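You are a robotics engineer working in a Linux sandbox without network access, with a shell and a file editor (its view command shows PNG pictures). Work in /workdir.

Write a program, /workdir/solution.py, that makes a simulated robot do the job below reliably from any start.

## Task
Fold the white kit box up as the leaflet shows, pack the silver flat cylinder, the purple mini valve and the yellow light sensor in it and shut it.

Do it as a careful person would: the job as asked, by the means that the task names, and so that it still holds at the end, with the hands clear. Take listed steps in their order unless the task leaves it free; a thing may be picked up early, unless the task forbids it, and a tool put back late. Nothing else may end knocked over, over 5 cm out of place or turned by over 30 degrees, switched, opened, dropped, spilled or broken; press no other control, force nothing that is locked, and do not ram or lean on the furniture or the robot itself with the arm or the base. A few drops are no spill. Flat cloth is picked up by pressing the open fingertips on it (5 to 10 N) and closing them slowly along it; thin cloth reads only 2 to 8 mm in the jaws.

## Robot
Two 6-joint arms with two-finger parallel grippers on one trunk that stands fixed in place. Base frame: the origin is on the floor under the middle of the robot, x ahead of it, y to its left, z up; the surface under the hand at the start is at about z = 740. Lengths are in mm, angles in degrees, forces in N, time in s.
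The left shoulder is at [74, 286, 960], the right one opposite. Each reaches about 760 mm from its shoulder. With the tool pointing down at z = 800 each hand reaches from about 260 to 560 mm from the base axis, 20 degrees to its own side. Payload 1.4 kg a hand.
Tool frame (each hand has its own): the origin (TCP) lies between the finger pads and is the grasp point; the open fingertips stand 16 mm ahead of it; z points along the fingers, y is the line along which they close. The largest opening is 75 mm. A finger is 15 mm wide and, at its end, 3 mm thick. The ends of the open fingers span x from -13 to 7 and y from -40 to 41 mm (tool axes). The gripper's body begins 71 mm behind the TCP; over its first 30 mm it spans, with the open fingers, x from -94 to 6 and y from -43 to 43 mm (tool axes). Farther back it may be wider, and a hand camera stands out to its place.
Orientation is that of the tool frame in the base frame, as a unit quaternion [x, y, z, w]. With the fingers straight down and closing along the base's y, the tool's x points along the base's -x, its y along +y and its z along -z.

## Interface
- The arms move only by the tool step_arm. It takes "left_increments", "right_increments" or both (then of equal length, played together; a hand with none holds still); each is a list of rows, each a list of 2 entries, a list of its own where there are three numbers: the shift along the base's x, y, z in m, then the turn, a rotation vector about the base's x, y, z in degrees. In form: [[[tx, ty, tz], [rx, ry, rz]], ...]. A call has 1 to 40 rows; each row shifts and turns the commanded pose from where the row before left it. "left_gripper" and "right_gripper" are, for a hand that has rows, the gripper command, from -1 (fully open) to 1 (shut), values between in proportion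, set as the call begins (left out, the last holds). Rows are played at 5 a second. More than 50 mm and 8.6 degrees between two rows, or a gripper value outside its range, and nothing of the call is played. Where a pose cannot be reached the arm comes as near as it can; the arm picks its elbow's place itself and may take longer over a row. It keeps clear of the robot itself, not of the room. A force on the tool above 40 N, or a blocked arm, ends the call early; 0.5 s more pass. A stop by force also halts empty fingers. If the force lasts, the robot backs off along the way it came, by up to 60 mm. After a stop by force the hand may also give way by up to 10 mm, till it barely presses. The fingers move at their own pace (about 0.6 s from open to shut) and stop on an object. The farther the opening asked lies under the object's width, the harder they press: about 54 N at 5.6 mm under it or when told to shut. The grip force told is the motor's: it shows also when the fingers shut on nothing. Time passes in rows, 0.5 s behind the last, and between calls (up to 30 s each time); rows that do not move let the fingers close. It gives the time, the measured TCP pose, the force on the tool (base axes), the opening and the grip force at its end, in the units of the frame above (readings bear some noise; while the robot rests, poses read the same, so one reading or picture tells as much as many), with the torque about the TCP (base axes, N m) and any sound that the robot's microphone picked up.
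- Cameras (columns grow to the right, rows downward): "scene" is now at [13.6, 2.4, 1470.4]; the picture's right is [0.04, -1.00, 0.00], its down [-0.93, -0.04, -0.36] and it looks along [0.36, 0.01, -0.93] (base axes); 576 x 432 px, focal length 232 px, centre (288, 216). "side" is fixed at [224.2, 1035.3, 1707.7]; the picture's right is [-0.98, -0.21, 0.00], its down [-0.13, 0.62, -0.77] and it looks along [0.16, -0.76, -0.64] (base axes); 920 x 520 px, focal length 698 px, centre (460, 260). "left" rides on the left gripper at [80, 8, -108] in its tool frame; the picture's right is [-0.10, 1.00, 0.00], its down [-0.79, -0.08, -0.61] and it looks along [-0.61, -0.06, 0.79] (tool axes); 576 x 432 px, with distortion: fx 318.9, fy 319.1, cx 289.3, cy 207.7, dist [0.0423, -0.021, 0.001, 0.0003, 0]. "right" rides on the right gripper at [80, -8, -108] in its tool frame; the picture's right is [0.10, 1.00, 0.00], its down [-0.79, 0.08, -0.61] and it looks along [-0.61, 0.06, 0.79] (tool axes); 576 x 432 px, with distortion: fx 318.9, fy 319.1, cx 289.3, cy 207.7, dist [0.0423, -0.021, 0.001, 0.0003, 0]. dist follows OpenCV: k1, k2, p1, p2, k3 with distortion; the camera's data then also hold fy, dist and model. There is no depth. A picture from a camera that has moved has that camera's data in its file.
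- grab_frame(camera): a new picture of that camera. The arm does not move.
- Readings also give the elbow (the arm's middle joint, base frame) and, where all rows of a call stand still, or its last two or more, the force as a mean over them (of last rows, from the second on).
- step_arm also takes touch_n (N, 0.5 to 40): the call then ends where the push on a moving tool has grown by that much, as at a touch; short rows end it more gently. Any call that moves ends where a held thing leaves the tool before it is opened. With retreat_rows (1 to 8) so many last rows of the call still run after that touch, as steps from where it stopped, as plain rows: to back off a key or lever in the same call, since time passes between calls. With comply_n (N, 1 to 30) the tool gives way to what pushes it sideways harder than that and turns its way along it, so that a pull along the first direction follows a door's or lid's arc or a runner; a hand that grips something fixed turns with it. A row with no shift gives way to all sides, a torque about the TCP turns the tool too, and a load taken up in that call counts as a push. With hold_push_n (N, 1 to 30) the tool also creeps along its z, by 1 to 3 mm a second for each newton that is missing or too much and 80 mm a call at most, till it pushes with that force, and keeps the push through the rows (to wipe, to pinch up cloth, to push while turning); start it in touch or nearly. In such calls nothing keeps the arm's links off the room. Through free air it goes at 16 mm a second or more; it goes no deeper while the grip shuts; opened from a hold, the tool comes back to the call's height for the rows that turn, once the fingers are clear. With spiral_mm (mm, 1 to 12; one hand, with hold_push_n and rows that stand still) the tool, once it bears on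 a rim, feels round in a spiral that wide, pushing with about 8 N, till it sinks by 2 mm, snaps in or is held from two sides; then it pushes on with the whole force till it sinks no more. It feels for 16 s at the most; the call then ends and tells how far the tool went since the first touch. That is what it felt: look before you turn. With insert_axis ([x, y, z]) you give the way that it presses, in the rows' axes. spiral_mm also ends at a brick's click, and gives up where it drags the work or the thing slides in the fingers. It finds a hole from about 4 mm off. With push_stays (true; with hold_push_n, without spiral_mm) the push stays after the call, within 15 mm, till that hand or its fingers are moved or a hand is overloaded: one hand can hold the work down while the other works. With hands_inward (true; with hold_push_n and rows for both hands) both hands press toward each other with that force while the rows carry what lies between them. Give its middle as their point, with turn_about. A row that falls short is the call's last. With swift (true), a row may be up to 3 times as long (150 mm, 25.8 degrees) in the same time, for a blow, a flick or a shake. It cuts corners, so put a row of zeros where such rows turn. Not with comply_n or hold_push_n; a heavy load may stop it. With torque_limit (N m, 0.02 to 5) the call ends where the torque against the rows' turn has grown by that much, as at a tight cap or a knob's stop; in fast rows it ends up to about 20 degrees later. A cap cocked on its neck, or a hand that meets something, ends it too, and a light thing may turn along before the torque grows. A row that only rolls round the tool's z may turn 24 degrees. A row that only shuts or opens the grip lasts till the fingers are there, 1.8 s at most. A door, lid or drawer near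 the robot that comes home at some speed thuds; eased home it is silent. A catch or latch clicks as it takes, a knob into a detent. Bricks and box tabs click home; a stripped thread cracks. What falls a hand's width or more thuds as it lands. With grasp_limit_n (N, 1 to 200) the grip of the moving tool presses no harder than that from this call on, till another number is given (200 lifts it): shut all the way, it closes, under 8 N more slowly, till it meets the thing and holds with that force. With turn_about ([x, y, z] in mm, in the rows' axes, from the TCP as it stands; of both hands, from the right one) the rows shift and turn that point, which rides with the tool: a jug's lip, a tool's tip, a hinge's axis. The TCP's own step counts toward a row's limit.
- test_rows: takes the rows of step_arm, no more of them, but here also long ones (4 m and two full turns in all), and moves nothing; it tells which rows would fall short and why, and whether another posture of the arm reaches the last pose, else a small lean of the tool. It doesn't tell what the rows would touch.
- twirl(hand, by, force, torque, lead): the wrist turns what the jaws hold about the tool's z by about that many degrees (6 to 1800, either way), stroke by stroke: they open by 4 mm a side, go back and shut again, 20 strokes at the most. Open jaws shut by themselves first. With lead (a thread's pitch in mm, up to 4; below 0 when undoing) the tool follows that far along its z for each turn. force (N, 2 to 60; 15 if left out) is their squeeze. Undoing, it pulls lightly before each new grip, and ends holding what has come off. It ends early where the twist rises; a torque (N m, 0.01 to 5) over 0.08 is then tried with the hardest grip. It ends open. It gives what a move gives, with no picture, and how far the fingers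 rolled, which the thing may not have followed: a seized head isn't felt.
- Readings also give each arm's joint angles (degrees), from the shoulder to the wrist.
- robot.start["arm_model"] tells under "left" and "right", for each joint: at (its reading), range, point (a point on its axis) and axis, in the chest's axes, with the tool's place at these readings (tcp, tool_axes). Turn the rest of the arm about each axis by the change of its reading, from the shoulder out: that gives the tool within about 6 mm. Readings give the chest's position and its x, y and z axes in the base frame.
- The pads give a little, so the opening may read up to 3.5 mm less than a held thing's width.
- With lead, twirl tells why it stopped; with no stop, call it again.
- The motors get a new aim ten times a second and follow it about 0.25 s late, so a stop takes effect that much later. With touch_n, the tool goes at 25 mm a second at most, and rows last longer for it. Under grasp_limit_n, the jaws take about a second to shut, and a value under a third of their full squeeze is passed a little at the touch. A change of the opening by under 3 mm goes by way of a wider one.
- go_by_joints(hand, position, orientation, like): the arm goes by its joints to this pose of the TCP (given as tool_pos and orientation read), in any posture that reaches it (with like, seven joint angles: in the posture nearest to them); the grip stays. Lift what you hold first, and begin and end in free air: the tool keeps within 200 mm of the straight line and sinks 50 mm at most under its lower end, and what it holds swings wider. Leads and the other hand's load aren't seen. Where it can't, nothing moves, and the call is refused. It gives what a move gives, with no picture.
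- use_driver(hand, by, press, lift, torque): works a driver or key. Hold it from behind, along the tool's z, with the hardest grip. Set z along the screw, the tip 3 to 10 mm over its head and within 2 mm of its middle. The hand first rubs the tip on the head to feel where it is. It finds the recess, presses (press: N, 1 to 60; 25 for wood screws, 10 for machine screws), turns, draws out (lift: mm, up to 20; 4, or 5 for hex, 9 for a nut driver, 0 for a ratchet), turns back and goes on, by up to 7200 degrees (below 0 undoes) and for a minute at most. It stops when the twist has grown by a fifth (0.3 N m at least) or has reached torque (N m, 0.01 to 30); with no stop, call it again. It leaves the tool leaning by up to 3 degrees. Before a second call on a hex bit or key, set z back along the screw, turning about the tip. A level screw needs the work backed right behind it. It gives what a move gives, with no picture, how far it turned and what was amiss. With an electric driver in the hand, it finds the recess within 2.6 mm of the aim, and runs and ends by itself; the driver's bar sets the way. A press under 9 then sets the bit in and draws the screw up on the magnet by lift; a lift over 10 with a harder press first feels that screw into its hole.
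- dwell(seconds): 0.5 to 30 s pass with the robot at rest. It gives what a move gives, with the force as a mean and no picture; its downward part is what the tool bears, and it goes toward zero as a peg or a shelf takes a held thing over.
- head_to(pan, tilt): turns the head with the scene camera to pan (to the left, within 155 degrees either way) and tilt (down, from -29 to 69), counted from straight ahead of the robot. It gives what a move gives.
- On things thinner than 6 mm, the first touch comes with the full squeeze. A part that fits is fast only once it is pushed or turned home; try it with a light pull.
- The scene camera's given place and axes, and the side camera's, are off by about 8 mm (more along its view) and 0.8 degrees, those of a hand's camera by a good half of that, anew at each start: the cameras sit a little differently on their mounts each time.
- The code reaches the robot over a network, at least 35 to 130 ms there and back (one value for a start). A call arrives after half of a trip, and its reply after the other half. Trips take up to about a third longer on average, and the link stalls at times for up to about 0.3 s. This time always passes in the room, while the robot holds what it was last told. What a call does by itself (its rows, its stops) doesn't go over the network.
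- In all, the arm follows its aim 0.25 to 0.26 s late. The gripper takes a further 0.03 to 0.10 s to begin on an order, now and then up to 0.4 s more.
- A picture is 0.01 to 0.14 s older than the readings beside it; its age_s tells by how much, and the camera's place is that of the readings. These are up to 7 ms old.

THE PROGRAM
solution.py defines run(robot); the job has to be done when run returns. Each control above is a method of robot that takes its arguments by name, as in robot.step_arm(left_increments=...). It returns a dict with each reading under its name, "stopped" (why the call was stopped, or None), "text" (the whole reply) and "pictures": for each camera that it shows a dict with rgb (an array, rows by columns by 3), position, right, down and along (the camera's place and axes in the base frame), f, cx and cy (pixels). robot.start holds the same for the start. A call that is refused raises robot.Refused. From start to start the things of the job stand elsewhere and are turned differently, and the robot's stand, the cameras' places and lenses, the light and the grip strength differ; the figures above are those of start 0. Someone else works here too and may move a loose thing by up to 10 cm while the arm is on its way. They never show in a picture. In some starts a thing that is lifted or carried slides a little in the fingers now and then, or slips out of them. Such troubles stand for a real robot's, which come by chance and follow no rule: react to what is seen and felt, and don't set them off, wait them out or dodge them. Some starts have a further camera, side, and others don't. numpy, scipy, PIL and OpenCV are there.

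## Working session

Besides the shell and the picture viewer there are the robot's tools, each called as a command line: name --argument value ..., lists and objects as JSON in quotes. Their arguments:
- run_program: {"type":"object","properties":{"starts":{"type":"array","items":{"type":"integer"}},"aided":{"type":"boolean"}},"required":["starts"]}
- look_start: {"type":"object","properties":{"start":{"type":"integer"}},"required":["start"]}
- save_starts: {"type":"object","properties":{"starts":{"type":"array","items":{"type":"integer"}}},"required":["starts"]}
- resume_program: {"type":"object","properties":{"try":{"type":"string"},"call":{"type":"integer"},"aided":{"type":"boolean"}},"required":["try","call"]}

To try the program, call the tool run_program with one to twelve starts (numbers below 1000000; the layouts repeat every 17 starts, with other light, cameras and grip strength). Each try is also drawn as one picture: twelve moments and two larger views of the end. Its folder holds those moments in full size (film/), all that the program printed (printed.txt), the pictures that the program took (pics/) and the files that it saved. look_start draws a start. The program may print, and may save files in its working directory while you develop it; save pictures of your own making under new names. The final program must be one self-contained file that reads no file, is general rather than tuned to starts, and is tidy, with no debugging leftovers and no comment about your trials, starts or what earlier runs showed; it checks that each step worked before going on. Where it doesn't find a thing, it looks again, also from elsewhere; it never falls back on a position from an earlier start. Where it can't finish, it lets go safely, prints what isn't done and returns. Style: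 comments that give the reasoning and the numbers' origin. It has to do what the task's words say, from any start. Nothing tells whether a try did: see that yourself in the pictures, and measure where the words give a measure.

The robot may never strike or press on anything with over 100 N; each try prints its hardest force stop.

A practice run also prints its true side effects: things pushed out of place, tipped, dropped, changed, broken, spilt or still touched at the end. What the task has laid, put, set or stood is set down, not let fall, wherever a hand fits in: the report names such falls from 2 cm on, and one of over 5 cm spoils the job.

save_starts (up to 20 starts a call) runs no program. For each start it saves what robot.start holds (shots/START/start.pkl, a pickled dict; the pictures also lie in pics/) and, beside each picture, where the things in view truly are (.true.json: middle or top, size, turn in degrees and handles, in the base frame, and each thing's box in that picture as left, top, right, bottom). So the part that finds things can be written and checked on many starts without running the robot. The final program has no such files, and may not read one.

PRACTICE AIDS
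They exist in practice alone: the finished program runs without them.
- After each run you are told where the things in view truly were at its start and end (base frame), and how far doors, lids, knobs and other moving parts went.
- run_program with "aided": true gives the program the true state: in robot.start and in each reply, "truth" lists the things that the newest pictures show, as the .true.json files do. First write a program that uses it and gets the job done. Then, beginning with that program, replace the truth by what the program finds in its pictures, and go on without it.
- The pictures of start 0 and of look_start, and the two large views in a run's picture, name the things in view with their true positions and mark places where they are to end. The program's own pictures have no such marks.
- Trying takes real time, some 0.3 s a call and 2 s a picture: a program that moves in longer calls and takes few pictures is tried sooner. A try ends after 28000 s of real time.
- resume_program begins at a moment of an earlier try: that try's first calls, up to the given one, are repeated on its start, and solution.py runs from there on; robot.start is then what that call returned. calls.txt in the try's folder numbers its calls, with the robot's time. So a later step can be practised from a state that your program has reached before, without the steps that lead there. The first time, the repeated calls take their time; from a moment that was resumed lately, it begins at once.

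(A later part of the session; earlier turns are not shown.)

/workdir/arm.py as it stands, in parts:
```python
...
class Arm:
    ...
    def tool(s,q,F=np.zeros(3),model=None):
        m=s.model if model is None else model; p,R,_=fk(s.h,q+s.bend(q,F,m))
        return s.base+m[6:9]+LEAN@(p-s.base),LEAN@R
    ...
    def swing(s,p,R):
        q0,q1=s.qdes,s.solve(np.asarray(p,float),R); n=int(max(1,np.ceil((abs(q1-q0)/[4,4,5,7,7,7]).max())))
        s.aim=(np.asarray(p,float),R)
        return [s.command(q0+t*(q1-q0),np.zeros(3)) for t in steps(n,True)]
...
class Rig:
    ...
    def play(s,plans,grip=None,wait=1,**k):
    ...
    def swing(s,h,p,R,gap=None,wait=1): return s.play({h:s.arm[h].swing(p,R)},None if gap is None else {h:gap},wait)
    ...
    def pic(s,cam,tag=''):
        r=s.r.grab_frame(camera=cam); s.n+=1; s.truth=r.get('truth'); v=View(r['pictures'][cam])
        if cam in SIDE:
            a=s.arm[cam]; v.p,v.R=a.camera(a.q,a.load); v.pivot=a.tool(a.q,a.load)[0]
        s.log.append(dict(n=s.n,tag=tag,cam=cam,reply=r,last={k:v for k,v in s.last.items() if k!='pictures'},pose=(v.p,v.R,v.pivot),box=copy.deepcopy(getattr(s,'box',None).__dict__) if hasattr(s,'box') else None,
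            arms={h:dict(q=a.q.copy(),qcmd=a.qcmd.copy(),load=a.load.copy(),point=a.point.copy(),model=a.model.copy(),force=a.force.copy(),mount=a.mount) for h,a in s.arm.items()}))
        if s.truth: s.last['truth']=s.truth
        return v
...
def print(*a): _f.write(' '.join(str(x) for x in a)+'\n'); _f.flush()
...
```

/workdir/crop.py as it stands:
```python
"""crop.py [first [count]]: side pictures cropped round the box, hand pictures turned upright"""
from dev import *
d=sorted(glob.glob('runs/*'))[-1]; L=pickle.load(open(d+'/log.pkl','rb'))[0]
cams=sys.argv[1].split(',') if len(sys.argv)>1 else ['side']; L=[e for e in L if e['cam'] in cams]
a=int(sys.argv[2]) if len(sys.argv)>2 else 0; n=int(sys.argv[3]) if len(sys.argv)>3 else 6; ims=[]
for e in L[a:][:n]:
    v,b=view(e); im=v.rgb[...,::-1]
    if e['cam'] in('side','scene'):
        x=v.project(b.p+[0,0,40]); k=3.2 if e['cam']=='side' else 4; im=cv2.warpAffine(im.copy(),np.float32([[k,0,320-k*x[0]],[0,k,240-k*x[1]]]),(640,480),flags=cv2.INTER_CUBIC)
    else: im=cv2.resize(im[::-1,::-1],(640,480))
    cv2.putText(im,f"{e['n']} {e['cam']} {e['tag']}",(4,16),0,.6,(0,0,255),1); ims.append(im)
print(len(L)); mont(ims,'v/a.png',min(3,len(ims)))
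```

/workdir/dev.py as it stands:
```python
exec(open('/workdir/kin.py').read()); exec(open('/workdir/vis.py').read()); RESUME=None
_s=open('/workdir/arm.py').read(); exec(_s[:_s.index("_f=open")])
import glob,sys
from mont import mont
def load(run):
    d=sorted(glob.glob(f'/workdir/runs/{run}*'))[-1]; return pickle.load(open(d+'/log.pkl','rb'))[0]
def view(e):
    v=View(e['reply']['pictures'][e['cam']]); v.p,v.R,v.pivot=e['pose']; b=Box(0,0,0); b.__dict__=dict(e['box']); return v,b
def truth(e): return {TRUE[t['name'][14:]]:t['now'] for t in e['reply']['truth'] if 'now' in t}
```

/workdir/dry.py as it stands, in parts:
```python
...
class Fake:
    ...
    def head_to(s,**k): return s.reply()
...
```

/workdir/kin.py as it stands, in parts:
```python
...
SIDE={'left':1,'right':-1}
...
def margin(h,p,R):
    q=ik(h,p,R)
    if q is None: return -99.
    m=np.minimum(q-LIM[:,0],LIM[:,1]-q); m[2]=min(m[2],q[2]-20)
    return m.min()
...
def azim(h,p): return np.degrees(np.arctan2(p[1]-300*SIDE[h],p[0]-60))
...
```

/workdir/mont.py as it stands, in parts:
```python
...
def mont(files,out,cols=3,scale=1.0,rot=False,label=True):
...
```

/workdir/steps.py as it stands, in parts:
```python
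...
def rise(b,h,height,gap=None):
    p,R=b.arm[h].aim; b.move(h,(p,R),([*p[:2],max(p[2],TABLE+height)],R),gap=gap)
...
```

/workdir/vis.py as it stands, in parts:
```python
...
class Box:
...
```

```bash
cd /workdir && ./lg && python3 crop.py side 0 9
```

```text
 tilt [1.6 0.3 -0.1]
384 entered [2 -61 61] F[0 9 -6] box [400, -96, 741] 17.0 back=89 bear-=91 flap=113 front=90 inner=97 lid=78 side+=89 side-=89 top=82 wing+=90 wing-=89
 tilt [9.4 0.1 -0. ]
386 free [3 3 66] F[0 -1 -2] box [400, -97, 741] 17.0 back=88 flap=94 front=89 lid=81
 tilt [10.2 0.4 0.1]
388 level [2 1 66] F[0 0 -3] box [401, -99, 742] 17.0 back=87 bear+=90 bear-=90 flap=92 lid=84
 tilt [-2.6 0.5 0.5]
390 shut [2 -2 48] F[0 0 -15] box [401, -100, 741] 17.0 back=88 bear-=89 flap=84 front=90 lid=95 side+=90 side-=90
 tilt [-3.3 0.5 0.4]
394 end [1 -2 117] F[0 0 4] box [403, -103, 741] 16.0 
396 later [4 -2 121] F[0 0 -1] 

6
```

View /workdir/v/a.png

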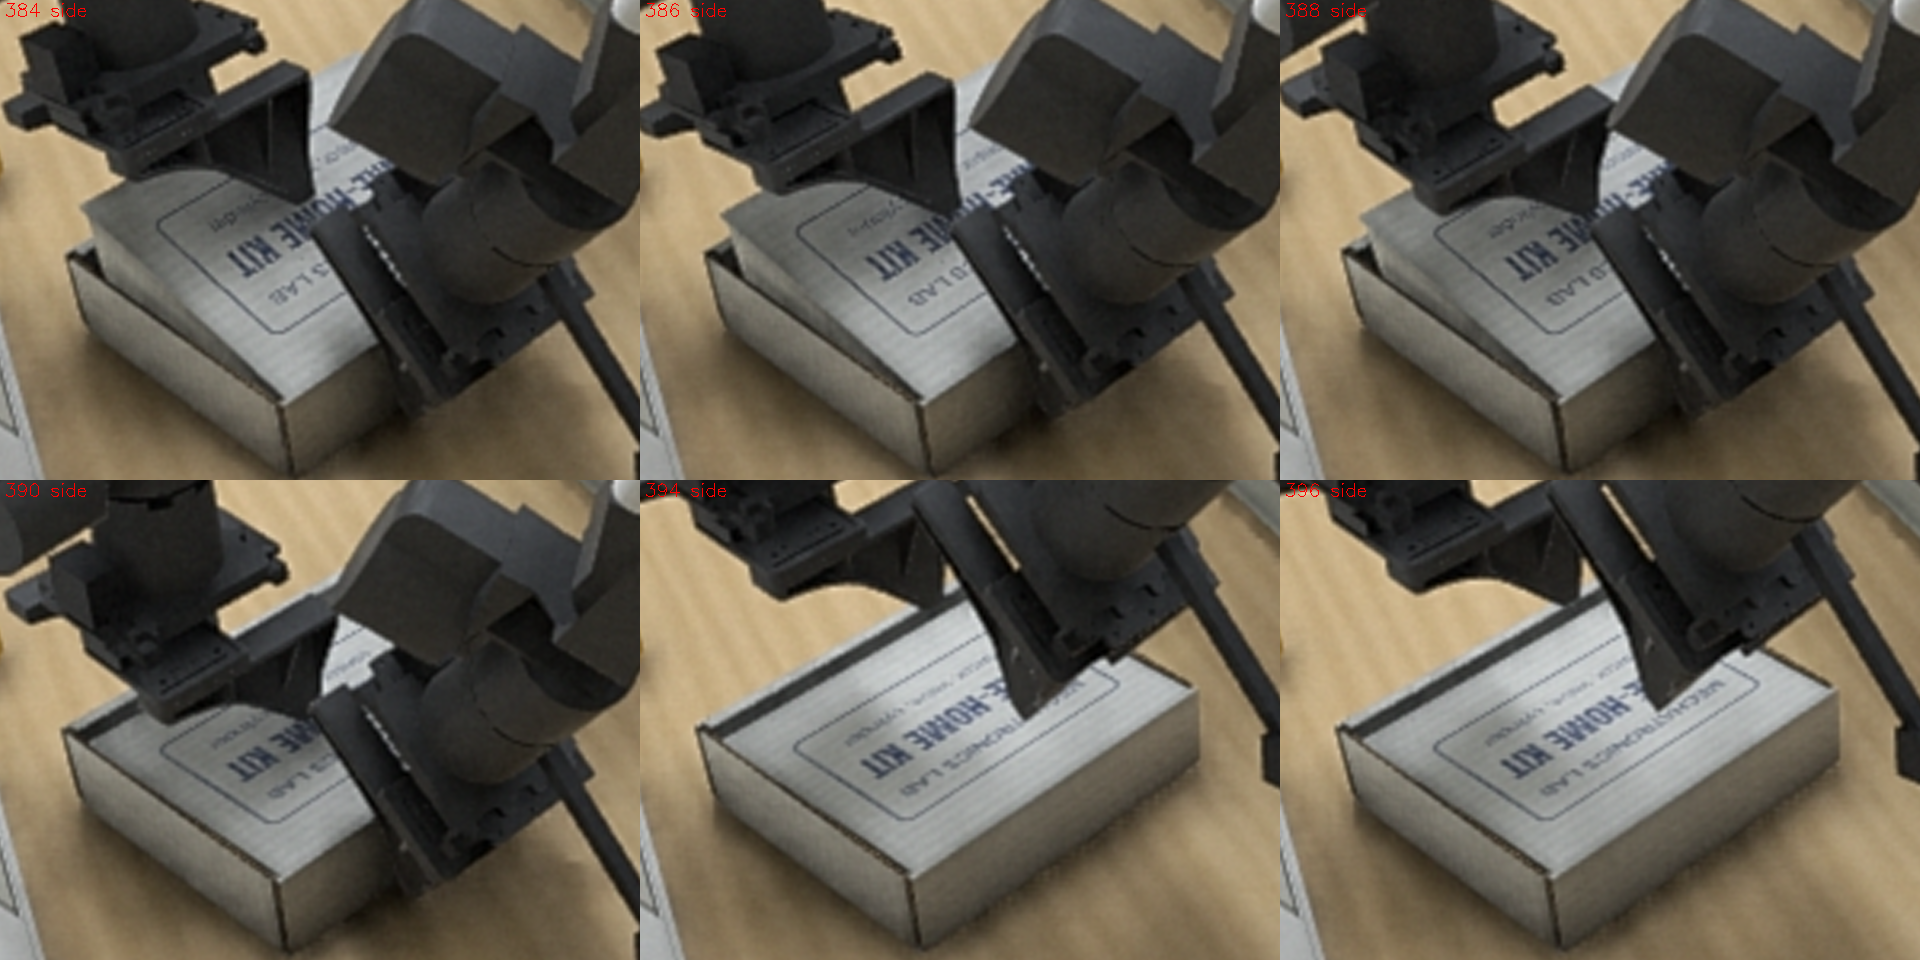

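```bash
cd /workdir
cp steps.py old/steps_053.py; python3 - <<'E'
import json,glob
for s in range(17):
    t=json.load(open(glob.glob(f'/workdir/shots/{s}/pics/*scene.true.json')[0]))
    t=t if isinstance(t,list) else t.get('things',t)
    d={x['name']:x for x in t}
    if s==0: print([ (k,v) for k,v in d.items() if 'kit box' not in k or k=='white kit box'])
    print(s,*[f"{k.split()[-1]} {d[k]['centre'][0]:.0f},{d[k]['centre'][1]:.0f},{d[k]['yaw']:.0f}" for k in d if ('kit box' not in k or k=='white kit box') and 'centre' in d[k]],len(glob.glob(f'/workdir/shots/{s}/pics/*side.png')),sep=' | ')
E
```

```text
[('white kit box', {'name': 'white kit box', 'centre': [336.0, -121.0, 741.0], 'size': [183.0, 163.0, 3.0], 'yaw': -1.0, 'tilt': 0, 'foot_top_z': [740.0, 743.0], 'box': [302, 183, 352, 236]}), ('silver flat cylinder', {'name': 'silver flat cylinder', 'centre': [525.0, 406.0, 749.0], 'size': [68.0, 36.0, 19.0], 'yaw': 67.0, 'tilt': 0, 'foot_top_z': [740.0, 759.0], 'box': [181, 156, 193, 163]}), ('purple mini valve', {'name': 'purple mini valve', 'centre': [571.0, -339.0, 749.0], 'size': [72.0, 28.0, 18.0], 'yaw': -53.0, 'tilt': 0, 'foot_top_z': [740.0, 758.0], 'box': [375, 144, 395, 160]}), ('yellow light sensor', {'name': 'yellow light sensor', 'centre': [548.0, -484.0, 749.0], 'size': [63.0, 32.0, 18.0], 'yaw': 134.0, 'tilt': 0, 'foot_top_z': [740.0, 758.0], 'box': [418, 150, 435, 165]})]
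0 | box 336,-121,-1 | cylinder 525,406,67 | valve 571,-339,-53 | sensor 548,-484,134 | 1
1 | box 361,-165,17 | cylinder 340,213,-105 | valve 221,-440,-33 | sensor 432,-480,3 | 1
2 | box 390,-73,-13 | cylinder 456,459,-155 | valve 542,-310,167 | sensor 410,-438,-159 | 1
3 | box 457,-3,-20 | cylinder 665,311,170 | valve 536,-342,-178 | sensor 480,-275,-21 | 1
4 | box 324,-35,-157 | cylinder 293,281,-16 | valve 448,-438,-86 | sensor 474,-546,-90 | 1
5 | box 493,-190,-17 | cylinder 338,274,-35 | valve 569,-447,-62 | sensor 373,-406,-100 | 1
6 | box 300,-13,-24 | cylinder 227,378,-116 | valve 503,-236,-118 | sensor 327,-366,58 | 1
7 | box 324,-52,33 | cylinder 463,328,-22 | valve 412,-339,96 | sensor 331,-421,110 | 1
8 | box 514,21,19 | cylinder 426,498,175 | valve 614,-292,3 | sensor 417,-302,24 | 1
9 | box 349,-75,2 | cylinder 301,320,-109 | valve 376,-560,-61 | sensor 538,-286,55 | 1
10 | box 361,-88,20 | cylinder 465,328,-55 | valve 432,-361,-96 | sensor 320,-408,22 | 1
11 | box 479,-99,-136 | cylinder 380,427,-16 | valve 409,-312,-151 | sensor 374,-413,142 | 1
12 | box 368,-83,25 | cylinder 475,228,171 | valve 423,-385,94 | sensor 324,-333,62 | 1
13 | box 363,-124,-13 | cylinder 399,359,74 | valve 303,-345,-53 | sensor 538,-354,138 | 1
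14 | box 322,-9,-138 | cylinder 317,239,-30 | valve 470,-418,-152 | sensor 377,-485,-18 | 1
15 | box 437,-46,-165 | cylinder 268,185,145 | valve 398,-374,160 | sensor 263,-436,-113 | 1
16 | box 479,-164,7 | cylinder 405,323,-18 | valve 364,-378,179 | sensor 327,-501,-94 | 1
```

```bash
cd /workdir && cat mont.py && python3 - <<'E'
from dev import *
ims=[]
for s in range(17):
    st=pickle.load(open(f'shots/{s}/start.pkl','rb')); im=st['pictures']['scene']['rgb'][...,::-1].copy()
    cv2.putText(im,str(s),(4,26),0,1,(0,0,255),2); ims.append(cv2.resize(im[40:330],(576*2//3*1,290*2//3)) if 0 else im[:340])
    if s==0: print(st.keys(),st['pictures']['scene'].keys())
mont(ims[:9],'v/a.png',3); mont(ims[9:],'v/b.png',3)
E
```

```text
import sys,cv2,numpy as np
def mont(files,out,cols=3,scale=1.0,rot=False,label=True):
    ims=[]
    for f in files:
        im=cv2.imread(f) if isinstance(f,str) else f
        if rot and isinstance(f,str) and ('left' in f or 'right' in f): im=im[::-1,::-1].copy()
        if scale!=1: im=cv2.resize(im,None,fx=scale,fy=scale,interpolation=cv2.INTER_CUBIC if scale>1 else cv2.INTER_AREA)
        if label and isinstance(f,str): cv2.putText(im,f.split('/')[-1][:-4],(4,14),0,0.5,(0,0,255),1)
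        ims.append(im)
    h=max(i.shape[0] for i in ims); w=max(i.shape[1] for i in ims)
    rows=(len(ims)+cols-1)//cols
    M=np.zeros((rows*h,cols*w,3),np.uint8)
    for k,i in enumerate(ims): M[k//cols*h:k//cols*h+i.shape[0],k%cols*w:k%cols*w+i.shape[1]]=i
    cv2.imwrite(out,M)
if __name__=='__main__':
    mont(sys.argv[4:],sys.argv[1],int(sys.argv[2]),float(sys.argv[3]),rot=True)
dict_keys(['stopped', 'text', 'time', 'left_tool_pos', 'left_orientation', 'left_ft_force', 'left_torque', 'left_finger_gap', 'left_grasp_force', 'left_joint angles', 'left_elbow', 'right_tool_pos', 'right_orientation', 'right_ft_force', 'right_torque', 'right_finger_gap', 'right_grasp_force', 'right_joint angles', 'right_elbow', 'chest position', 'chest axes', 'head pan, tilt', 'pictures', 'arm_model']) dict_keys(['position', 'right', 'down', 'along', 'f', 'cx', 'cy', 'age_s', 'rgb'])
```

View /workdir/v/a.png

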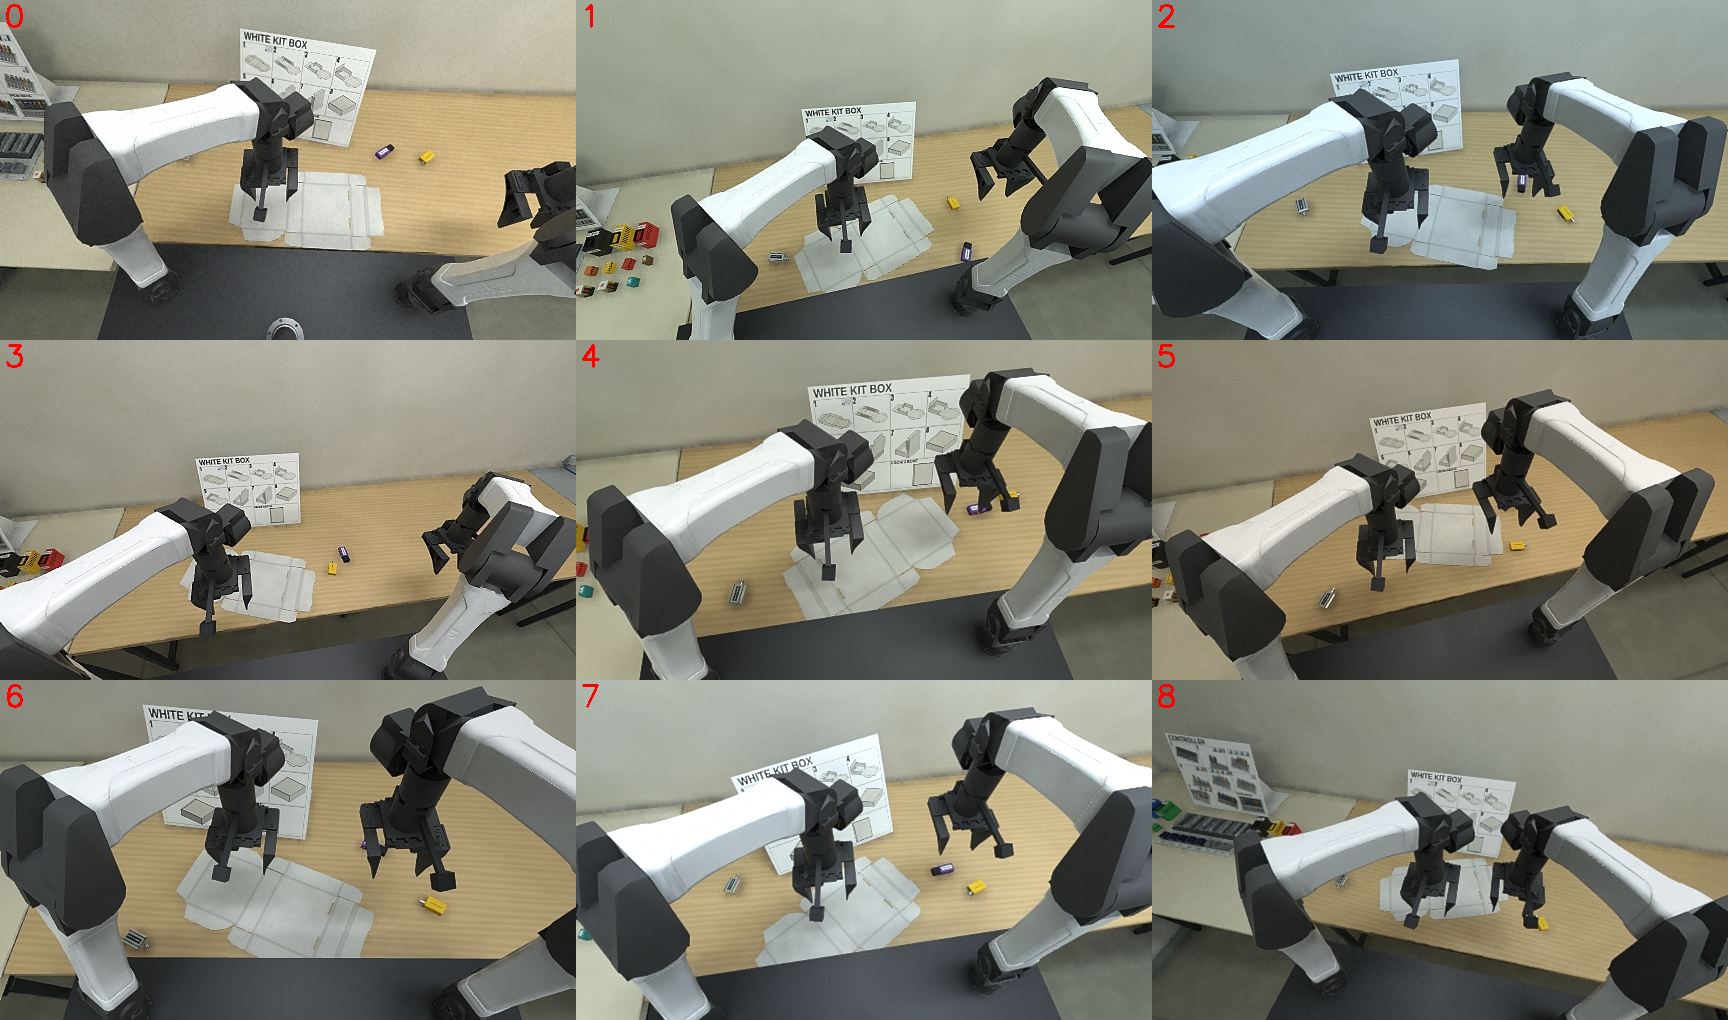

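```bash
cd /workdir && cat > e.py <<'E'
def main(b):
    b.box=Box(0,0,0)
    b.play({h:b.arm[h].swing([109,576*SIDE[h],970],tool(80*SIDE[h])) for h in SIDE})
    b.r.head_to(pan=0,tilt=60); b.pic('scene','all')
    T={x['name']:x for x in b.last['truth']}
    for name in ('silver flat cylinder','purple mini valve','yellow light sensor'):
        if name not in T: print('missing',name); continue
        p=np.array(T[name]['centre']); h='left' if p[1]>0 else 'right'; az=azim(h,p); yaw=T[name]['yaw']
        tilt=next(t for t in range(0,60,5) if margin(h,p+[0,0,130]-16*tool(az,t)[:,2],tool(az,t))>8)
        b.swing(h,p+[0,0,130]-40*tool(az,tilt)[:,2],tool(az,tilt)); b.pic(h,name+' far')
        opts=[(abs(t)+abs((a-az+180)%360-180)/20,a,t) for a in(yaw,yaw+180) for t in range(-40,45,5) if margin(h,p+[0,0,55]-16*tool(a,t)[:,2],tool(a,t))>6]
        if opts:
            _,a,t=min(opts); print(name,round(az),a,t); b.swing(h,p+[0,0,55],tool(a,t)); b.pic(h,name+' near'); rise(b,h,170)
        else: print(name,'no grasp')
E
./mk
```

```text
(no output)
```

run_program --starts '[0,1,3,4,5,6,7,8,11,12,14,15]' --aided true

```text
start 0: the program ran to its end; ended at 17 s after 8 calls; force stops 0; side effects: none; picture: runs/054_start0/film.png
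truly, at the start (base frame, mm): white kit box middle [336.0, -121.0, 741.0], turned -1.0 degrees; silver flat cylinder middle [525.0, 406.0, 749.0], turned 67.0 degrees; white kit box inside top [336.0, -119.0, 743.0], turned -1.0 degrees; purple mini valve middle [571.0, -339.0, 749.0], turned -53.0 degrees; yellow light sensor middle [548.0, -484.0, 749.0], turned 134.0 degrees; white kit box left lid wing middle [234.0, 90.0, 741.0], turned to 0.0 degrees (shut 90.0, open 0.0); white kit box left back ear middle [223.0, -14.0, 741.0], turned to 0.0 degrees (shut 90.0, open 0.0); white kit box lid middle [340.0, 85.0, 741.0], turned to 0.0 degrees (shut 90.0, open 0.0); white kit box back wall middle [338.0, -15.0, 741.0], turned to -0.0 degrees (shut 90.0, open 0.0); white kit box lid flap middle [341.0, 181.0, 741.0], turned to 0.0 degrees (shut 90.0, open 0.0); white kit box left side middle [221.0, -119.0, 741.0], turned to 0.0 degrees (shut 90.0, open 0.0); white kit box right lid wing middle [445.0, 87.0, 741.0], turned to 0.0 degrees (shut 90.0, open 0.0); white kit box right back ear middle [453.0, -17.0, 741.0], turned to 0.0 degrees (shut 90.0, open 0.0); white kit box right side middle [452.0, -123.0, 741.0], turned to 0.0 degrees (shut 90.0, open 0.0); white kit box left front ear middle [219.0, -227.0, 741.0], turned to -0.0 degrees (shut 90.0, open 0.0); white kit box inner wall middle [334.0, -281.0, 741.0], turned to 0.0 degrees (shut 90.0, open 0.0)
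truly, at the end (base frame, mm): white kit box middle [336.0, -121.0, 741.0], turned -1.0 degrees; silver flat cylinder middle [525.0, 406.0, 749.0], turned 67.0 degrees; white kit box inside top [336.0, -119.0, 743.0], turned -1.0 degrees; purple mini valve middle [571.0, -339.0, 749.0], turned -53.0 degrees; yellow light sensor middle [548.0, -484.0, 749.0], turned 134.0 degrees; white kit box lid flap middle [341.0, 181.0, 741.0], turned to 0.0 degrees (shut 90.0, open 0.0); white kit box right lid wing middle [445.0, 87.0, 741.0], turned to 0.0 degrees (shut 90.0, open 0.0); white kit box lid middle [340.0, 85.0, 741.0], turned to 0.0 degrees (shut 90.0, open 0.0); white kit box right back ear middle [453.0, -17.0, 741.0], turned to 0.0 degrees (shut 90.0, open 0.0); white kit box left lid wing middle [234.0, 90.0, 741.0], turned to 0.0 degrees (shut 90.0, open 0.0); white kit box left front ear middle [219.0, -227.0, 741.0], turned to -0.0 degrees (shut 90.0, open 0.0); white kit box inner wall middle [334.0, -281.0, 741.0], turned to 0.0 degrees (shut 90.0, open 0.0)
truly, parts that move: white kit box left lid wing turns from 90 (shut) to 0 (open) degrees: 0 at the start, 0 to 0 on the way, 0 at the end; white kit box left back ear turns from 90 (shut) to 0 (open) degrees: 0 at the start, 0 to 0 on the way, 0 at the end; white kit box lid turns from 90 (shut) to 0 (open) degrees: 0 at the start, 0 to 0 on the way, 0 at the end; white kit box back wall turns from 90 (shut) to 0 (open) degrees: -0 at the start, -0 to -0 on the way, -0 at the end; white kit box lid flap turns from 90 (shut) to 0 (open) degrees: 0 at the start, 0 to 0 on the way, 0 at the end; white kit box left side turns from 90 (shut) to 0 (open) degrees: 0 at the start, 0 to 0 on the way, 0 at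 the end; white kit box right lid wing turns from 90 (shut) to 0 (open) degrees: 0 at the start, 0 to 0 on the way, 0 at the end; white kit box right back ear turns from 90 (shut) to 0 (open) degrees: 0 at the start, 0 to 0 on the way, 0 at the end

start 1: the program ran to its end; ended at 38 s after 18 calls; force stops 0; side effects: none; picture: runs/054_start1/film.png
truly, at the start (base frame, mm): white kit box middle [361.0, -165.0, 741.0], turned 17.0 degrees; silver flat cylinder middle [340.0, 213.0, 749.0], turned -105.0 degrees; white kit box inside top [361.0, -163.0, 743.0], turned 17.0 degrees; purple mini valve middle [221.0, -440.0, 749.0], turned -33.0 degrees; yellow light sensor middle [432.0, -480.0, 749.0], turned 3.0 degrees; white kit box lid middle [302.0, 33.0, 741.0], turned to 0.0 degrees (shut 90.0, open 0.0); white kit box back wall middle [331.0, -63.0, 741.0], turned to -0.0 degrees (shut 90.0, open 0.0); white kit box left lid wing middle [200.0, 5.0, 741.0], turned to 0.0 degrees (shut 90.0, open 0.0); white kit box left back ear middle [220.0, -97.0, 741.0], turned to 0.0 degrees (shut 90.0, open 0.0); white kit box lid flap middle [274.0, 125.0, 741.0], turned to 0.0 degrees (shut 90.0, open 0.0); white kit box right lid wing middle [402.0, 66.0, 741.0], turned to 0.0 degrees (shut 90.0, open 0.0); white kit box right back ear middle [441.0, -30.0, 741.0], turned to 0.0 degrees (shut 90.0, open 0.0); white kit box left side middle [251.0, -198.0, 741.0], turned to 0.0 degrees (shut 90.0, open 0.0); white kit box left front ear middle [282.0, -301.0, 741.0], turned to -0.0 degrees (shut 90.0, open 0.0); white kit box inner wall middle [408.0, -318.0, 741.0], turned to 0.0 degrees (shut 90.0, open 0.0); white kit box right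 side middle [472.0, -131.0, 741.0], turned to 0.0 degrees (shut 90.0, open 0.0)
truly, at the end (base frame, mm): white kit box middle [361.0, -165.0, 741.0], turned 17.0 degrees; silver flat cylinder middle [340.0, 213.0, 749.0], turned -105.0 degrees; white kit box inside top [361.0, -163.0, 743.0], turned 17.0 degrees; purple mini valve middle [221.0, -440.0, 749.0], turned -33.0 degrees; yellow light sensor middle [432.0, -480.0, 749.0], turned 3.0 degrees; white kit box lid flap middle [274.0, 125.0, 741.0], turned to 0.0 degrees (shut 90.0, open 0.0); white kit box inner wall middle [408.0, -318.0, 741.0], turned to 0.0 degrees (shut 90.0, open 0.0); white kit box right lid wing middle [402.0, 66.0, 741.0], turned to 0.0 degrees (shut 90.0, open 0.0); white kit box wall top middle [400.0, -292.0, 741.0], turned to -0.0 degrees (shut 90.0, open 0.0); white kit box lid middle [302.0, 33.0, 741.0], turned to 0.0 degrees (shut 90.0, open 0.0); white kit box front wall middle [392.0, -266.0, 741.0], turned to -0.0 degrees (shut 90.0, open 0.0); white kit box left front ear middle [282.0, -301.0, 741.0], turned to -0.0 degrees (shut 90.0, open 0.0); white kit box right front ear middle [503.0, -234.0, 741.0], turned to -0.0 degrees (shut 90.0, open 0.0); white kit box left lid wing middle [200.0, 5.0, 741.0], turned to 0.0 degrees (shut 90.0, open 0.0); white kit box right back ear middle [441.0, -30.0, 741.0], turned to 0.0 degrees (shut 90.0, open 0.0); white kit box back wall middle [331.0, -63.0, 741.0], turned to -0.0 degrees (shut 90.0, open 0.0)
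truly, parts that move: white kit box lid turns from 90 (shut) to 0 (open) degrees: 0 at the start, 0 to 0 on the way, 0 at the end; white kit box back wall turns from 90 (shut) to 0 (open) degrees: -0 at the start, -0 to -0 on the way, -0 at the end; white kit box left lid wing turns from 90 (shut) to 0 (open) degrees: 0 at the start, 0 to 0 on the way, 0 at the end; white kit box left back ear turns from 90 (shut) to 0 (open) degrees: 0 at the start, 0 to 0 on the way, 0 at the end; white kit box lid flap turns from 90 (shut) to 0 (open) degrees: 0 at the start, 0 to 0 on the way, 0 at the end; white kit box right lid wing turns from 90 (shut) to 0 (open) degrees: 0 at the start, 0 to 0 on the way, 0 at the end; white kit box right back ear turns from 90 (shut) to 0 (open) degrees: 0 at the start, 0 to 0 on the way, 0 at the end; white kit box left side turns from 90 (shut) to 0 (open) degrees: 0 at the start, 0 to 0 on the way, 0 at the end

start 3: the program ran to its end; ended at 16 s after 8 calls; force stops 0; side effects: none; picture: runs/054_start3/film.png
truly, at the start (base frame, mm): white kit box middle [457.0, -3.0, 741.0], turned -20.0 degrees; silver flat cylinder middle [665.0, 311.0, 749.0], turned 170.0 degrees; white kit box inside top [458.0, -2.0, 743.0], turned -20.0 degrees; purple mini valve middle [536.0, -342.0, 749.0], turned -178.0 degrees; yellow light sensor middle [480.0, -275.0, 749.0], turned -21.0 degrees; white kit box left side middle [349.0, 37.0, 741.0], turned to 0.0 degrees (shut 90.0, open 0.0); white kit box left back ear middle [385.0, 135.0, 741.0], turned to 0.0 degrees (shut 90.0, open 0.0); white kit box left front ear middle [312.0, -64.0, 741.0], turned to -0.0 degrees (shut 90.0, open 0.0); white kit box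 left lid wing middle [430.0, 230.0, 741.0], turned to 0.0 degrees (shut 90.0, open 0.0); white kit box back wall middle [494.0, 96.0, 741.0], turned to -0.0 degrees (shut 90.0, open 0.0); white kit box front wall middle [421.0, -103.0, 741.0], turned to -0.0 degrees (shut 90.0, open 0.0); white kit box wall top middle [412.0, -128.0, 741.0], turned to -0.0 degrees (shut 90.0, open 0.0); white kit box inner wall middle [402.0, -154.0, 741.0], turned to 0.0 degrees (shut 90.0, open 0.0); white kit box lid middle [528.0, 190.0, 741.0], turned to 0.0 degrees (shut 90.0, open 0.0); white kit box right side middle [566.0, -43.0, 741.0], turned to 0.0 degrees (shut 90.0, open 0.0); white kit box right back ear middle [602.0, 56.0, 741.0], turned to 0.0 degrees (shut 90.0, open 0.0)
truly, at the end (base frame, mm): white kit box middle [457.0, -3.0, 741.0], turned -20.0 degrees; silver flat cylinder middle [665.0, 311.0, 749.0], turned 170.0 degrees; white kit box inside top [458.0, -2.0, 743.0], turned -20.0 degrees; purple mini valve middle [536.0, -342.0, 749.0], turned -178.0 degrees; yellow light sensor middle [480.0, -275.0, 749.0], turned -21.0 degrees; white kit box lid flap middle [561.0, 281.0, 741.0], turned to 0.0 degrees (shut 90.0, open 0.0); white kit box right lid wing middle [628.0, 157.0, 741.0], turned to 0.0 degrees (shut 90.0, open 0.0); white kit box lid middle [528.0, 190.0, 741.0], turned to 0.0 degrees (shut 90.0, open 0.0); white kit box left lid wing middle [430.0, 230.0, 741.0], turned to 0.0 degrees (shut 90.0, open 0.0); white kit box right back ear middle [602.0, 56.0, 741.0], turned to 0.0 degrees (shut 90.0, open 0.0); white kit box back wall middle [494.0, 96.0, 741.0], turned to -0.0 degrees (shut 90.0, open 0.0); white kit box left back ear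 middle [385.0, 135.0, 741.0], turned to 0.0 degrees (shut 90.0, open 0.0); box leaflet middle [855.0, 8.0, 873.0], turned -92.0 degrees; white kit box right side middle [566.0, -43.0, 741.0], turned to 0.0 degrees (shut 90.0, open 0.0); white kit box left side middle [349.0, 37.0, 741.0], turned to 0.0 degrees (shut 90.0, open 0.0)
truly, parts that move: white kit box left side turns from 90 (shut) to 0 (open) degrees: 0 at the start, 0 to 0 on the way, 0 at the end; white kit box left back ear turns from 90 (shut) to 0 (open) degrees: 0 at the start, 0 to 0 on the way, 0 at the end; white kit box left front ear turns from 90 (shut) to 0 (open) degrees: -0 at the start, -0 to -0 on the way, -0 at the end; white kit box left lid wing turns from 90 (shut) to 0 (open) degrees: 0 at the start, 0 to 0 on the way, 0 at the end; white kit box back wall turns from 90 (shut) to 0 (open) degrees: -0 at the start, -0 to -0 on the way, -0 at the end; white kit box front wall turns from 90 (shut) to 0 (open) degrees: -0 at the start, -0 to -0 on the way, -0 at the end; white kit box wall top turns from 90 (shut) to 0 (open) degrees: -0 at the start, -0 to -0 on the way, -0 at the end; white kit box inner wall turns from 90 (shut) to 0 (open) degrees: 0 at the start, 0 to 0 on the way, 0 at the end

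start 4: the program ran to its end; ended at 36 s after 18 calls; force stops 0; side effects: none; picture: runs/054_start4/film.png
truly, at the start (base frame, mm): white kit box middle [324.0, -35.0, 741.0], turned -157.0 degrees; silver flat cylinder middle [293.0, 281.0, 749.0], turned -16.0 degrees; white kit box inside top [325.0, -37.0, 743.0], turned -157.0 degrees; purple mini valve middle [448.0, -438.0, 749.0], turned -86.0 degrees; yellow light sensor middle [474.0, -546.0, 749.0], turned -90.0 degrees; white kit box right lid wing middle [311.0, -269.0, 741.0], turned to 0.0 degrees (shut 90.0, open 0.0); white kit box front wall middle [283.0, 62.0, 741.0], turned to -0.0 degrees (shut 90.0, open 0.0); white kit box wall top middle [272.0, 87.0, 741.0], turned to -0.0 degrees (shut 90.0, open 0.0); white kit box lid middle [406.0, -225.0, 741.0], turned to 0.0 degrees (shut 90.0, open 0.0); white kit box right front ear middle [176.0, 18.0, 741.0], turned to -0.0 degrees (shut 90.0, open 0.0); white kit box inner wall middle [261.0, 112.0, 741.0], turned to 0.0 degrees (shut 90.0, open 0.0); white kit box right side middle [218.0, -81.0, 741.0], turned to 0.0 degrees (shut 90.0, open 0.0); white kit box lid flap middle [444.0, -313.0, 741.0], turned to 0.0 degrees (shut 90.0, open 0.0); white kit box right back ear middle [260.0, -178.0, 741.0], turned to 0.0 degrees (shut 90.0, open 0.0); white kit box left front ear middle [388.0, 109.0, 741.0], turned to -0.0 degrees (shut 90.0, open 0.0); white kit box left side middle [431.0, 11.0, 741.0], turned to 0.0 degrees (shut 90.0, open 0.0)
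truly, at the end (base frame, mm): white kit box middle [324.0, -35.0, 741.0], turned -157.0 degrees; silver flat cylinder middle [293.0, 281.0, 749.0], turned -16.0 degrees; white kit box inside top [325.0, -37.0, 743.0], turned -157.0 degrees; purple mini valve middle [448.0, -438.0, 749.0], turned -86.0 degrees; yellow light sensor middle [474.0, -546.0, 749.0], turned -90.0 degrees; white kit box lid flap middle [444.0, -313.0, 741.0], turned to 0.0 degrees (shut 90.0, open 0.0); white kit box inner wall middle [261.0, 112.0, 741.0], turned to 0.0 degrees (shut 90.0, open 0.0); white kit box left front ear middle [388.0, 109.0, 741.0], turned to -0.0 degrees (shut 90.0, open 0.0); white kit box wall top middle [272.0, 87.0, 741.0], turned to -0.0 degrees (shut 90.0, open 0.0); white kit box front wall middle [283.0, 62.0, 741.0], turned to -0.0 degrees (shut 90.0, open 0.0); white kit box right lid wing middle [311.0, -269.0, 741.0], turned to 0.0 degrees (shut 90.0, open 0.0); white kit box lid middle [406.0, -225.0, 741.0], turned to 0.0 degrees (shut 90.0, open 0.0); white kit box right front ear middle [176.0, 18.0, 741.0], turned to -0.0 degrees (shut 90.0, open 0.0); white kit box left side middle [431.0, 11.0, 741.0], turned to 0.0 degrees (shut 90.0, open 0.0); white kit box left lid wing middle [504.0, -186.0, 741.0], turned to 0.0 degrees (shut 90.0, open 0.0); box leaflet middle [652.0, -187.0, 873.0], turned -92.0 degrees
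truly, parts that move: white kit box right lid wing turns from 90 (shut) to 0 (open) degrees: 0 at the start, 0 to 0 on the way, 0 at the end; white kit box front wall turns from 90 (shut) to 0 (open) degrees: -0 at the start, -0 to -0 on the way, -0 at the end; white kit box wall top turns from 90 (shut) to 0 (open) degrees: -0 at the start, -0 to -0 on the way, -0 at the end; white kit box lid turns from 90 (shut) to 0 (open) degrees: 0 at the start, 0 to 0 on the way, 0 at the end; white kit box right front ear turns from 90 (shut) to 0 (open) degrees: -0 at the start, -0 to -0 on the way, -0 at the end; white kit box inner wall turns from 90 (shut) to 0 (open) degrees: 0 at the start, 0 to 0 on the way, 0 at the end; white kit box right side turns from 90 (shut) to 0 (open) degrees: 0 at the start, 0 to 0 on the way, 0 at the end; white kit box lid flap turns from 90 (shut) to 0 (open) degrees: 0 at the start, 0 to 0 on the way, 0 at the end

start 5: the program ran to its end; ended at 27 s after 13 calls; force stops 0; side effects: none; picture: runs/054_start5/film.png
truly, at the start (base frame, mm): white kit box middle [493.0, -190.0, 741.0], turned -17.0 degrees; silver flat cylinder middle [338.0, 274.0, 749.0], turned -35.0 degrees; white kit box inside top [493.0, -188.0, 743.0], turned -17.0 degrees; purple mini valve middle [569.0, -447.0, 749.0], turned -62.0 degrees; yellow light sensor middle [373.0, -406.0, 749.0], turned -100.0 degrees; white kit box left back ear middle [412.0, -56.0, 741.0], turned to 0.0 degrees (shut 90.0, open 0.0); white kit box left front ear middle [351.0, -260.0, 741.0], turned to -0.0 degrees (shut 90.0, open 0.0); white kit box left lid wing middle [452.0, 41.0, 741.0], turned to 0.0 degrees (shut 90.0, open 0.0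); white kit box left side middle [382.0, -157.0, 741.0], turned to 0.0 degrees (shut 90.0, open 0.0); white kit box front wall middle [463.0, -291.0, 741.0], turned to -0.0 degrees (shut 90.0, open 0.0); white kit box wall top middle [455.0, -318.0, 741.0], turned to -0.0 degrees (shut 90.0, open 0.0); white kit box inner wall middle [447.0, -343.0, 741.0], turned to 0.0 degrees (shut 90.0, open 0.0); white kit box lid middle [552.0, 8.0, 741.0], turned to 0.0 degrees (shut 90.0, open 0.0); white kit box back wall middle [523.0, -89.0, 741.0], turned to -0.0 degrees (shut 90.0, open 0.0); white kit box lid flap middle [579.0, 100.0, 741.0], turned to 0.0 degrees (shut 90.0, open 0.0); white kit box right front ear middle [573.0, -326.0, 741.0], turned to -0.0 degrees (shut 90.0, open 0.0)
truly, at the end (base frame, mm): white kit box middle [493.0, -190.0, 741.0], turned -17.0 degrees; silver flat cylinder middle [338.0, 274.0, 749.0], turned -35.0 degrees; white kit box inside top [493.0, -188.0, 743.0], turned -17.0 degrees; purple mini valve middle [653.0, -489.0, 749.0], turned -59.0 degrees; yellow light sensor middle [373.0, -406.0, 749.0], turned -100.0 degrees; white kit box right front ear middle [573.0, -326.0, 741.0], turned to -0.0 degrees (shut 90.0, open 0.0); white kit box inner wall middle [447.0, -343.0, 741.0], turned to 0.0 degrees (shut 90.0, open 0.0); white kit box wall top middle [455.0, -318.0, 741.0], turned to -0.0 degrees (shut 90.0, open 0.0); white kit box front wall middle [463.0, -291.0, 741.0], turned to -0.0 degrees (shut 90.0, open 0.0); white kit box right side middle [604.0, -223.0, 741.0], turned to 0.0 degrees (shut 90.0, open 0.0); white kit box left front ear middle [351.0, -260.0, 741.0], turned to -0.0 degrees (shut 90.0, open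 0.0); white kit box left lid wing middle [452.0, 41.0, 741.0], turned to 0.0 degrees (shut 90.0, open 0.0); box leaflet middle [789.0, -184.0, 873.0], turned -90.0 degrees; white kit box right back ear middle [633.0, -122.0, 741.0], turned to 0.0 degrees (shut 90.0, open 0.0); white kit box lid flap middle [579.0, 100.0, 741.0], turned to 0.0 degrees (shut 90.0, open 0.0); white kit box left side middle [382.0, -157.0, 741.0], turned to 0.0 degrees (shut 90.0, open 0.0)
truly, parts that move: white kit box left back ear turns from 90 (shut) to 0 (open) degrees: 0 at the start, 0 to 0 on the way, 0 at the end; white kit box left front ear turns from 90 (shut) to 0 (open) degrees: -0 at the start, -0 to -0 on the way, -0 at the end; white kit box left lid wing turns from 90 (shut) to 0 (open) degrees: 0 at the start, 0 to 0 on the way, 0 at the end; white kit box left side turns from 90 (shut) to 0 (open) degrees: 0 at the start, 0 to 0 on the way, 0 at the end; white kit box front wall turns from 90 (shut) to 0 (open) degrees: -0 at the start, -0 to -0 on the way, -0 at the end; white kit box wall top turns from 90 (shut) to 0 (open) degrees: -0 at the start, -0 to -0 on the way, -0 at the end; white kit box inner wall turns from 90 (shut) to 0 (open) degrees: 0 at the start, 0 to 0 on the way, 0 at the end; white kit box lid turns from 90 (shut) to 0 (open) degrees: 0 at the start, 0 to 0 on the way, 0 at the end

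start 6: the program ran to its end; ended at 38 s after 18 calls; force stops 0; side effects: none; picture: runs/054_start6/film.png
truly, at the start (base frame, mm): white kit box middle [300.0, -13.0, 741.0], turned -24.0 degrees; silver flat cylinder middle [227.0, 378.0, 749.0], turned -116.0 degrees; white kit box inside top [301.0, -11.0, 743.0], turned -24.0 degrees; purple mini valve middle [503.0, -236.0, 749.0], turned -118.0 degrees; yellow light sensor middle [327.0, -366.0, 749.0], turned 58.0 degrees; white kit box back wall middle [343.0, 84.0, 741.0], turned to -0.0 degrees (shut 90.0, open 0.0); white kit box left back ear middle [238.0, 130.0, 741.0], turned to 0.0 degrees (shut 90.0, open 0.0); white kit box lid middle [384.0, 175.0, 741.0], turned to 0.0 degrees (shut 90.0, open 0.0); white kit box left lid wing middle [289.0, 221.0, 741.0], turned to 0.0 degrees (shut 90.0, open 0.0); white kit box right back ear middle [449.0, 36.0, 741.0], turned to 0.0 degrees (shut 90.0, open 0.0); white kit box left side middle [195.0, 34.0, 741.0], turned to 0.0 degrees (shut 90.0, open 0.0); white kit box right lid wing middle [482.0, 135.0, 741.0], turned to 0.0 degrees (shut 90.0, open 0.0); white kit box inner wall middle [235.0, -159.0, 741.0], turned to 0.0 degrees (shut 90.0, open 0.0); white kit box wall top middle [246.0, -135.0, 741.0], turned to -0.0 degrees (shut 90.0, open 0.0); white kit box right side middle [406.0, -60.0, 741.0], turned to 0.0 degrees (shut 90.0, open 0.0); white kit box front wall middle [257.0, -110.0, 741.0], turned to -0.0 degrees (shut 90.0, open 0.0)
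truly, at the end (base frame, mm): white kit box middle [300.0, -13.0, 741.0], turned -24.0 degrees; silver flat cylinder middle [227.0, 378.0, 749.0], turned -116.0 degrees; white kit box inside top [301.0, -11.0, 743.0], turned -24.0 degrees; purple mini valve middle [503.0, -236.0, 749.0], turned -118.0 degrees; yellow light sensor middle [327.0, -366.0, 749.0], turned 58.0 degrees; white kit box left lid wing middle [289.0, 221.0, 741.0], turned to 0.0 degrees (shut 90.0, open 0.0); white kit box right front ear middle [362.0, -158.0, 741.0], turned to -0.0 degrees (shut 90.0, open 0.0); white kit box lid flap middle [424.0, 263.0, 741.0], turned to 0.0 degrees (shut 90.0, open 0.0); white kit box inner wall middle [235.0, -159.0, 741.0], turned to 0.0 degrees (shut 90.0, open 0.0); white kit box left back ear middle [238.0, 130.0, 741.0], turned to 0.0 degrees (shut 90.0, open 0.0); white kit box wall top middle [246.0, -135.0, 741.0], turned to -0.0 degrees (shut 90.0, open 0.0); white kit box lid middle [384.0, 175.0, 741.0], turned to 0.0 degrees (shut 90.0, open 0.0); white kit box front wall middle [257.0, -110.0, 741.0], turned to -0.0 degrees (shut 90.0, open 0.0); white kit box back wall middle [343.0, 84.0, 741.0], turned to -0.0 degrees (shut 90.0, open 0.0); white kit box right side middle [406.0, -60.0, 741.0], turned to 0.0 degrees (shut 90.0, open 0.0); white kit box left side middle [195.0, 34.0, 741.0], turned to 0.0 degrees (shut 90.0, open 0.0)
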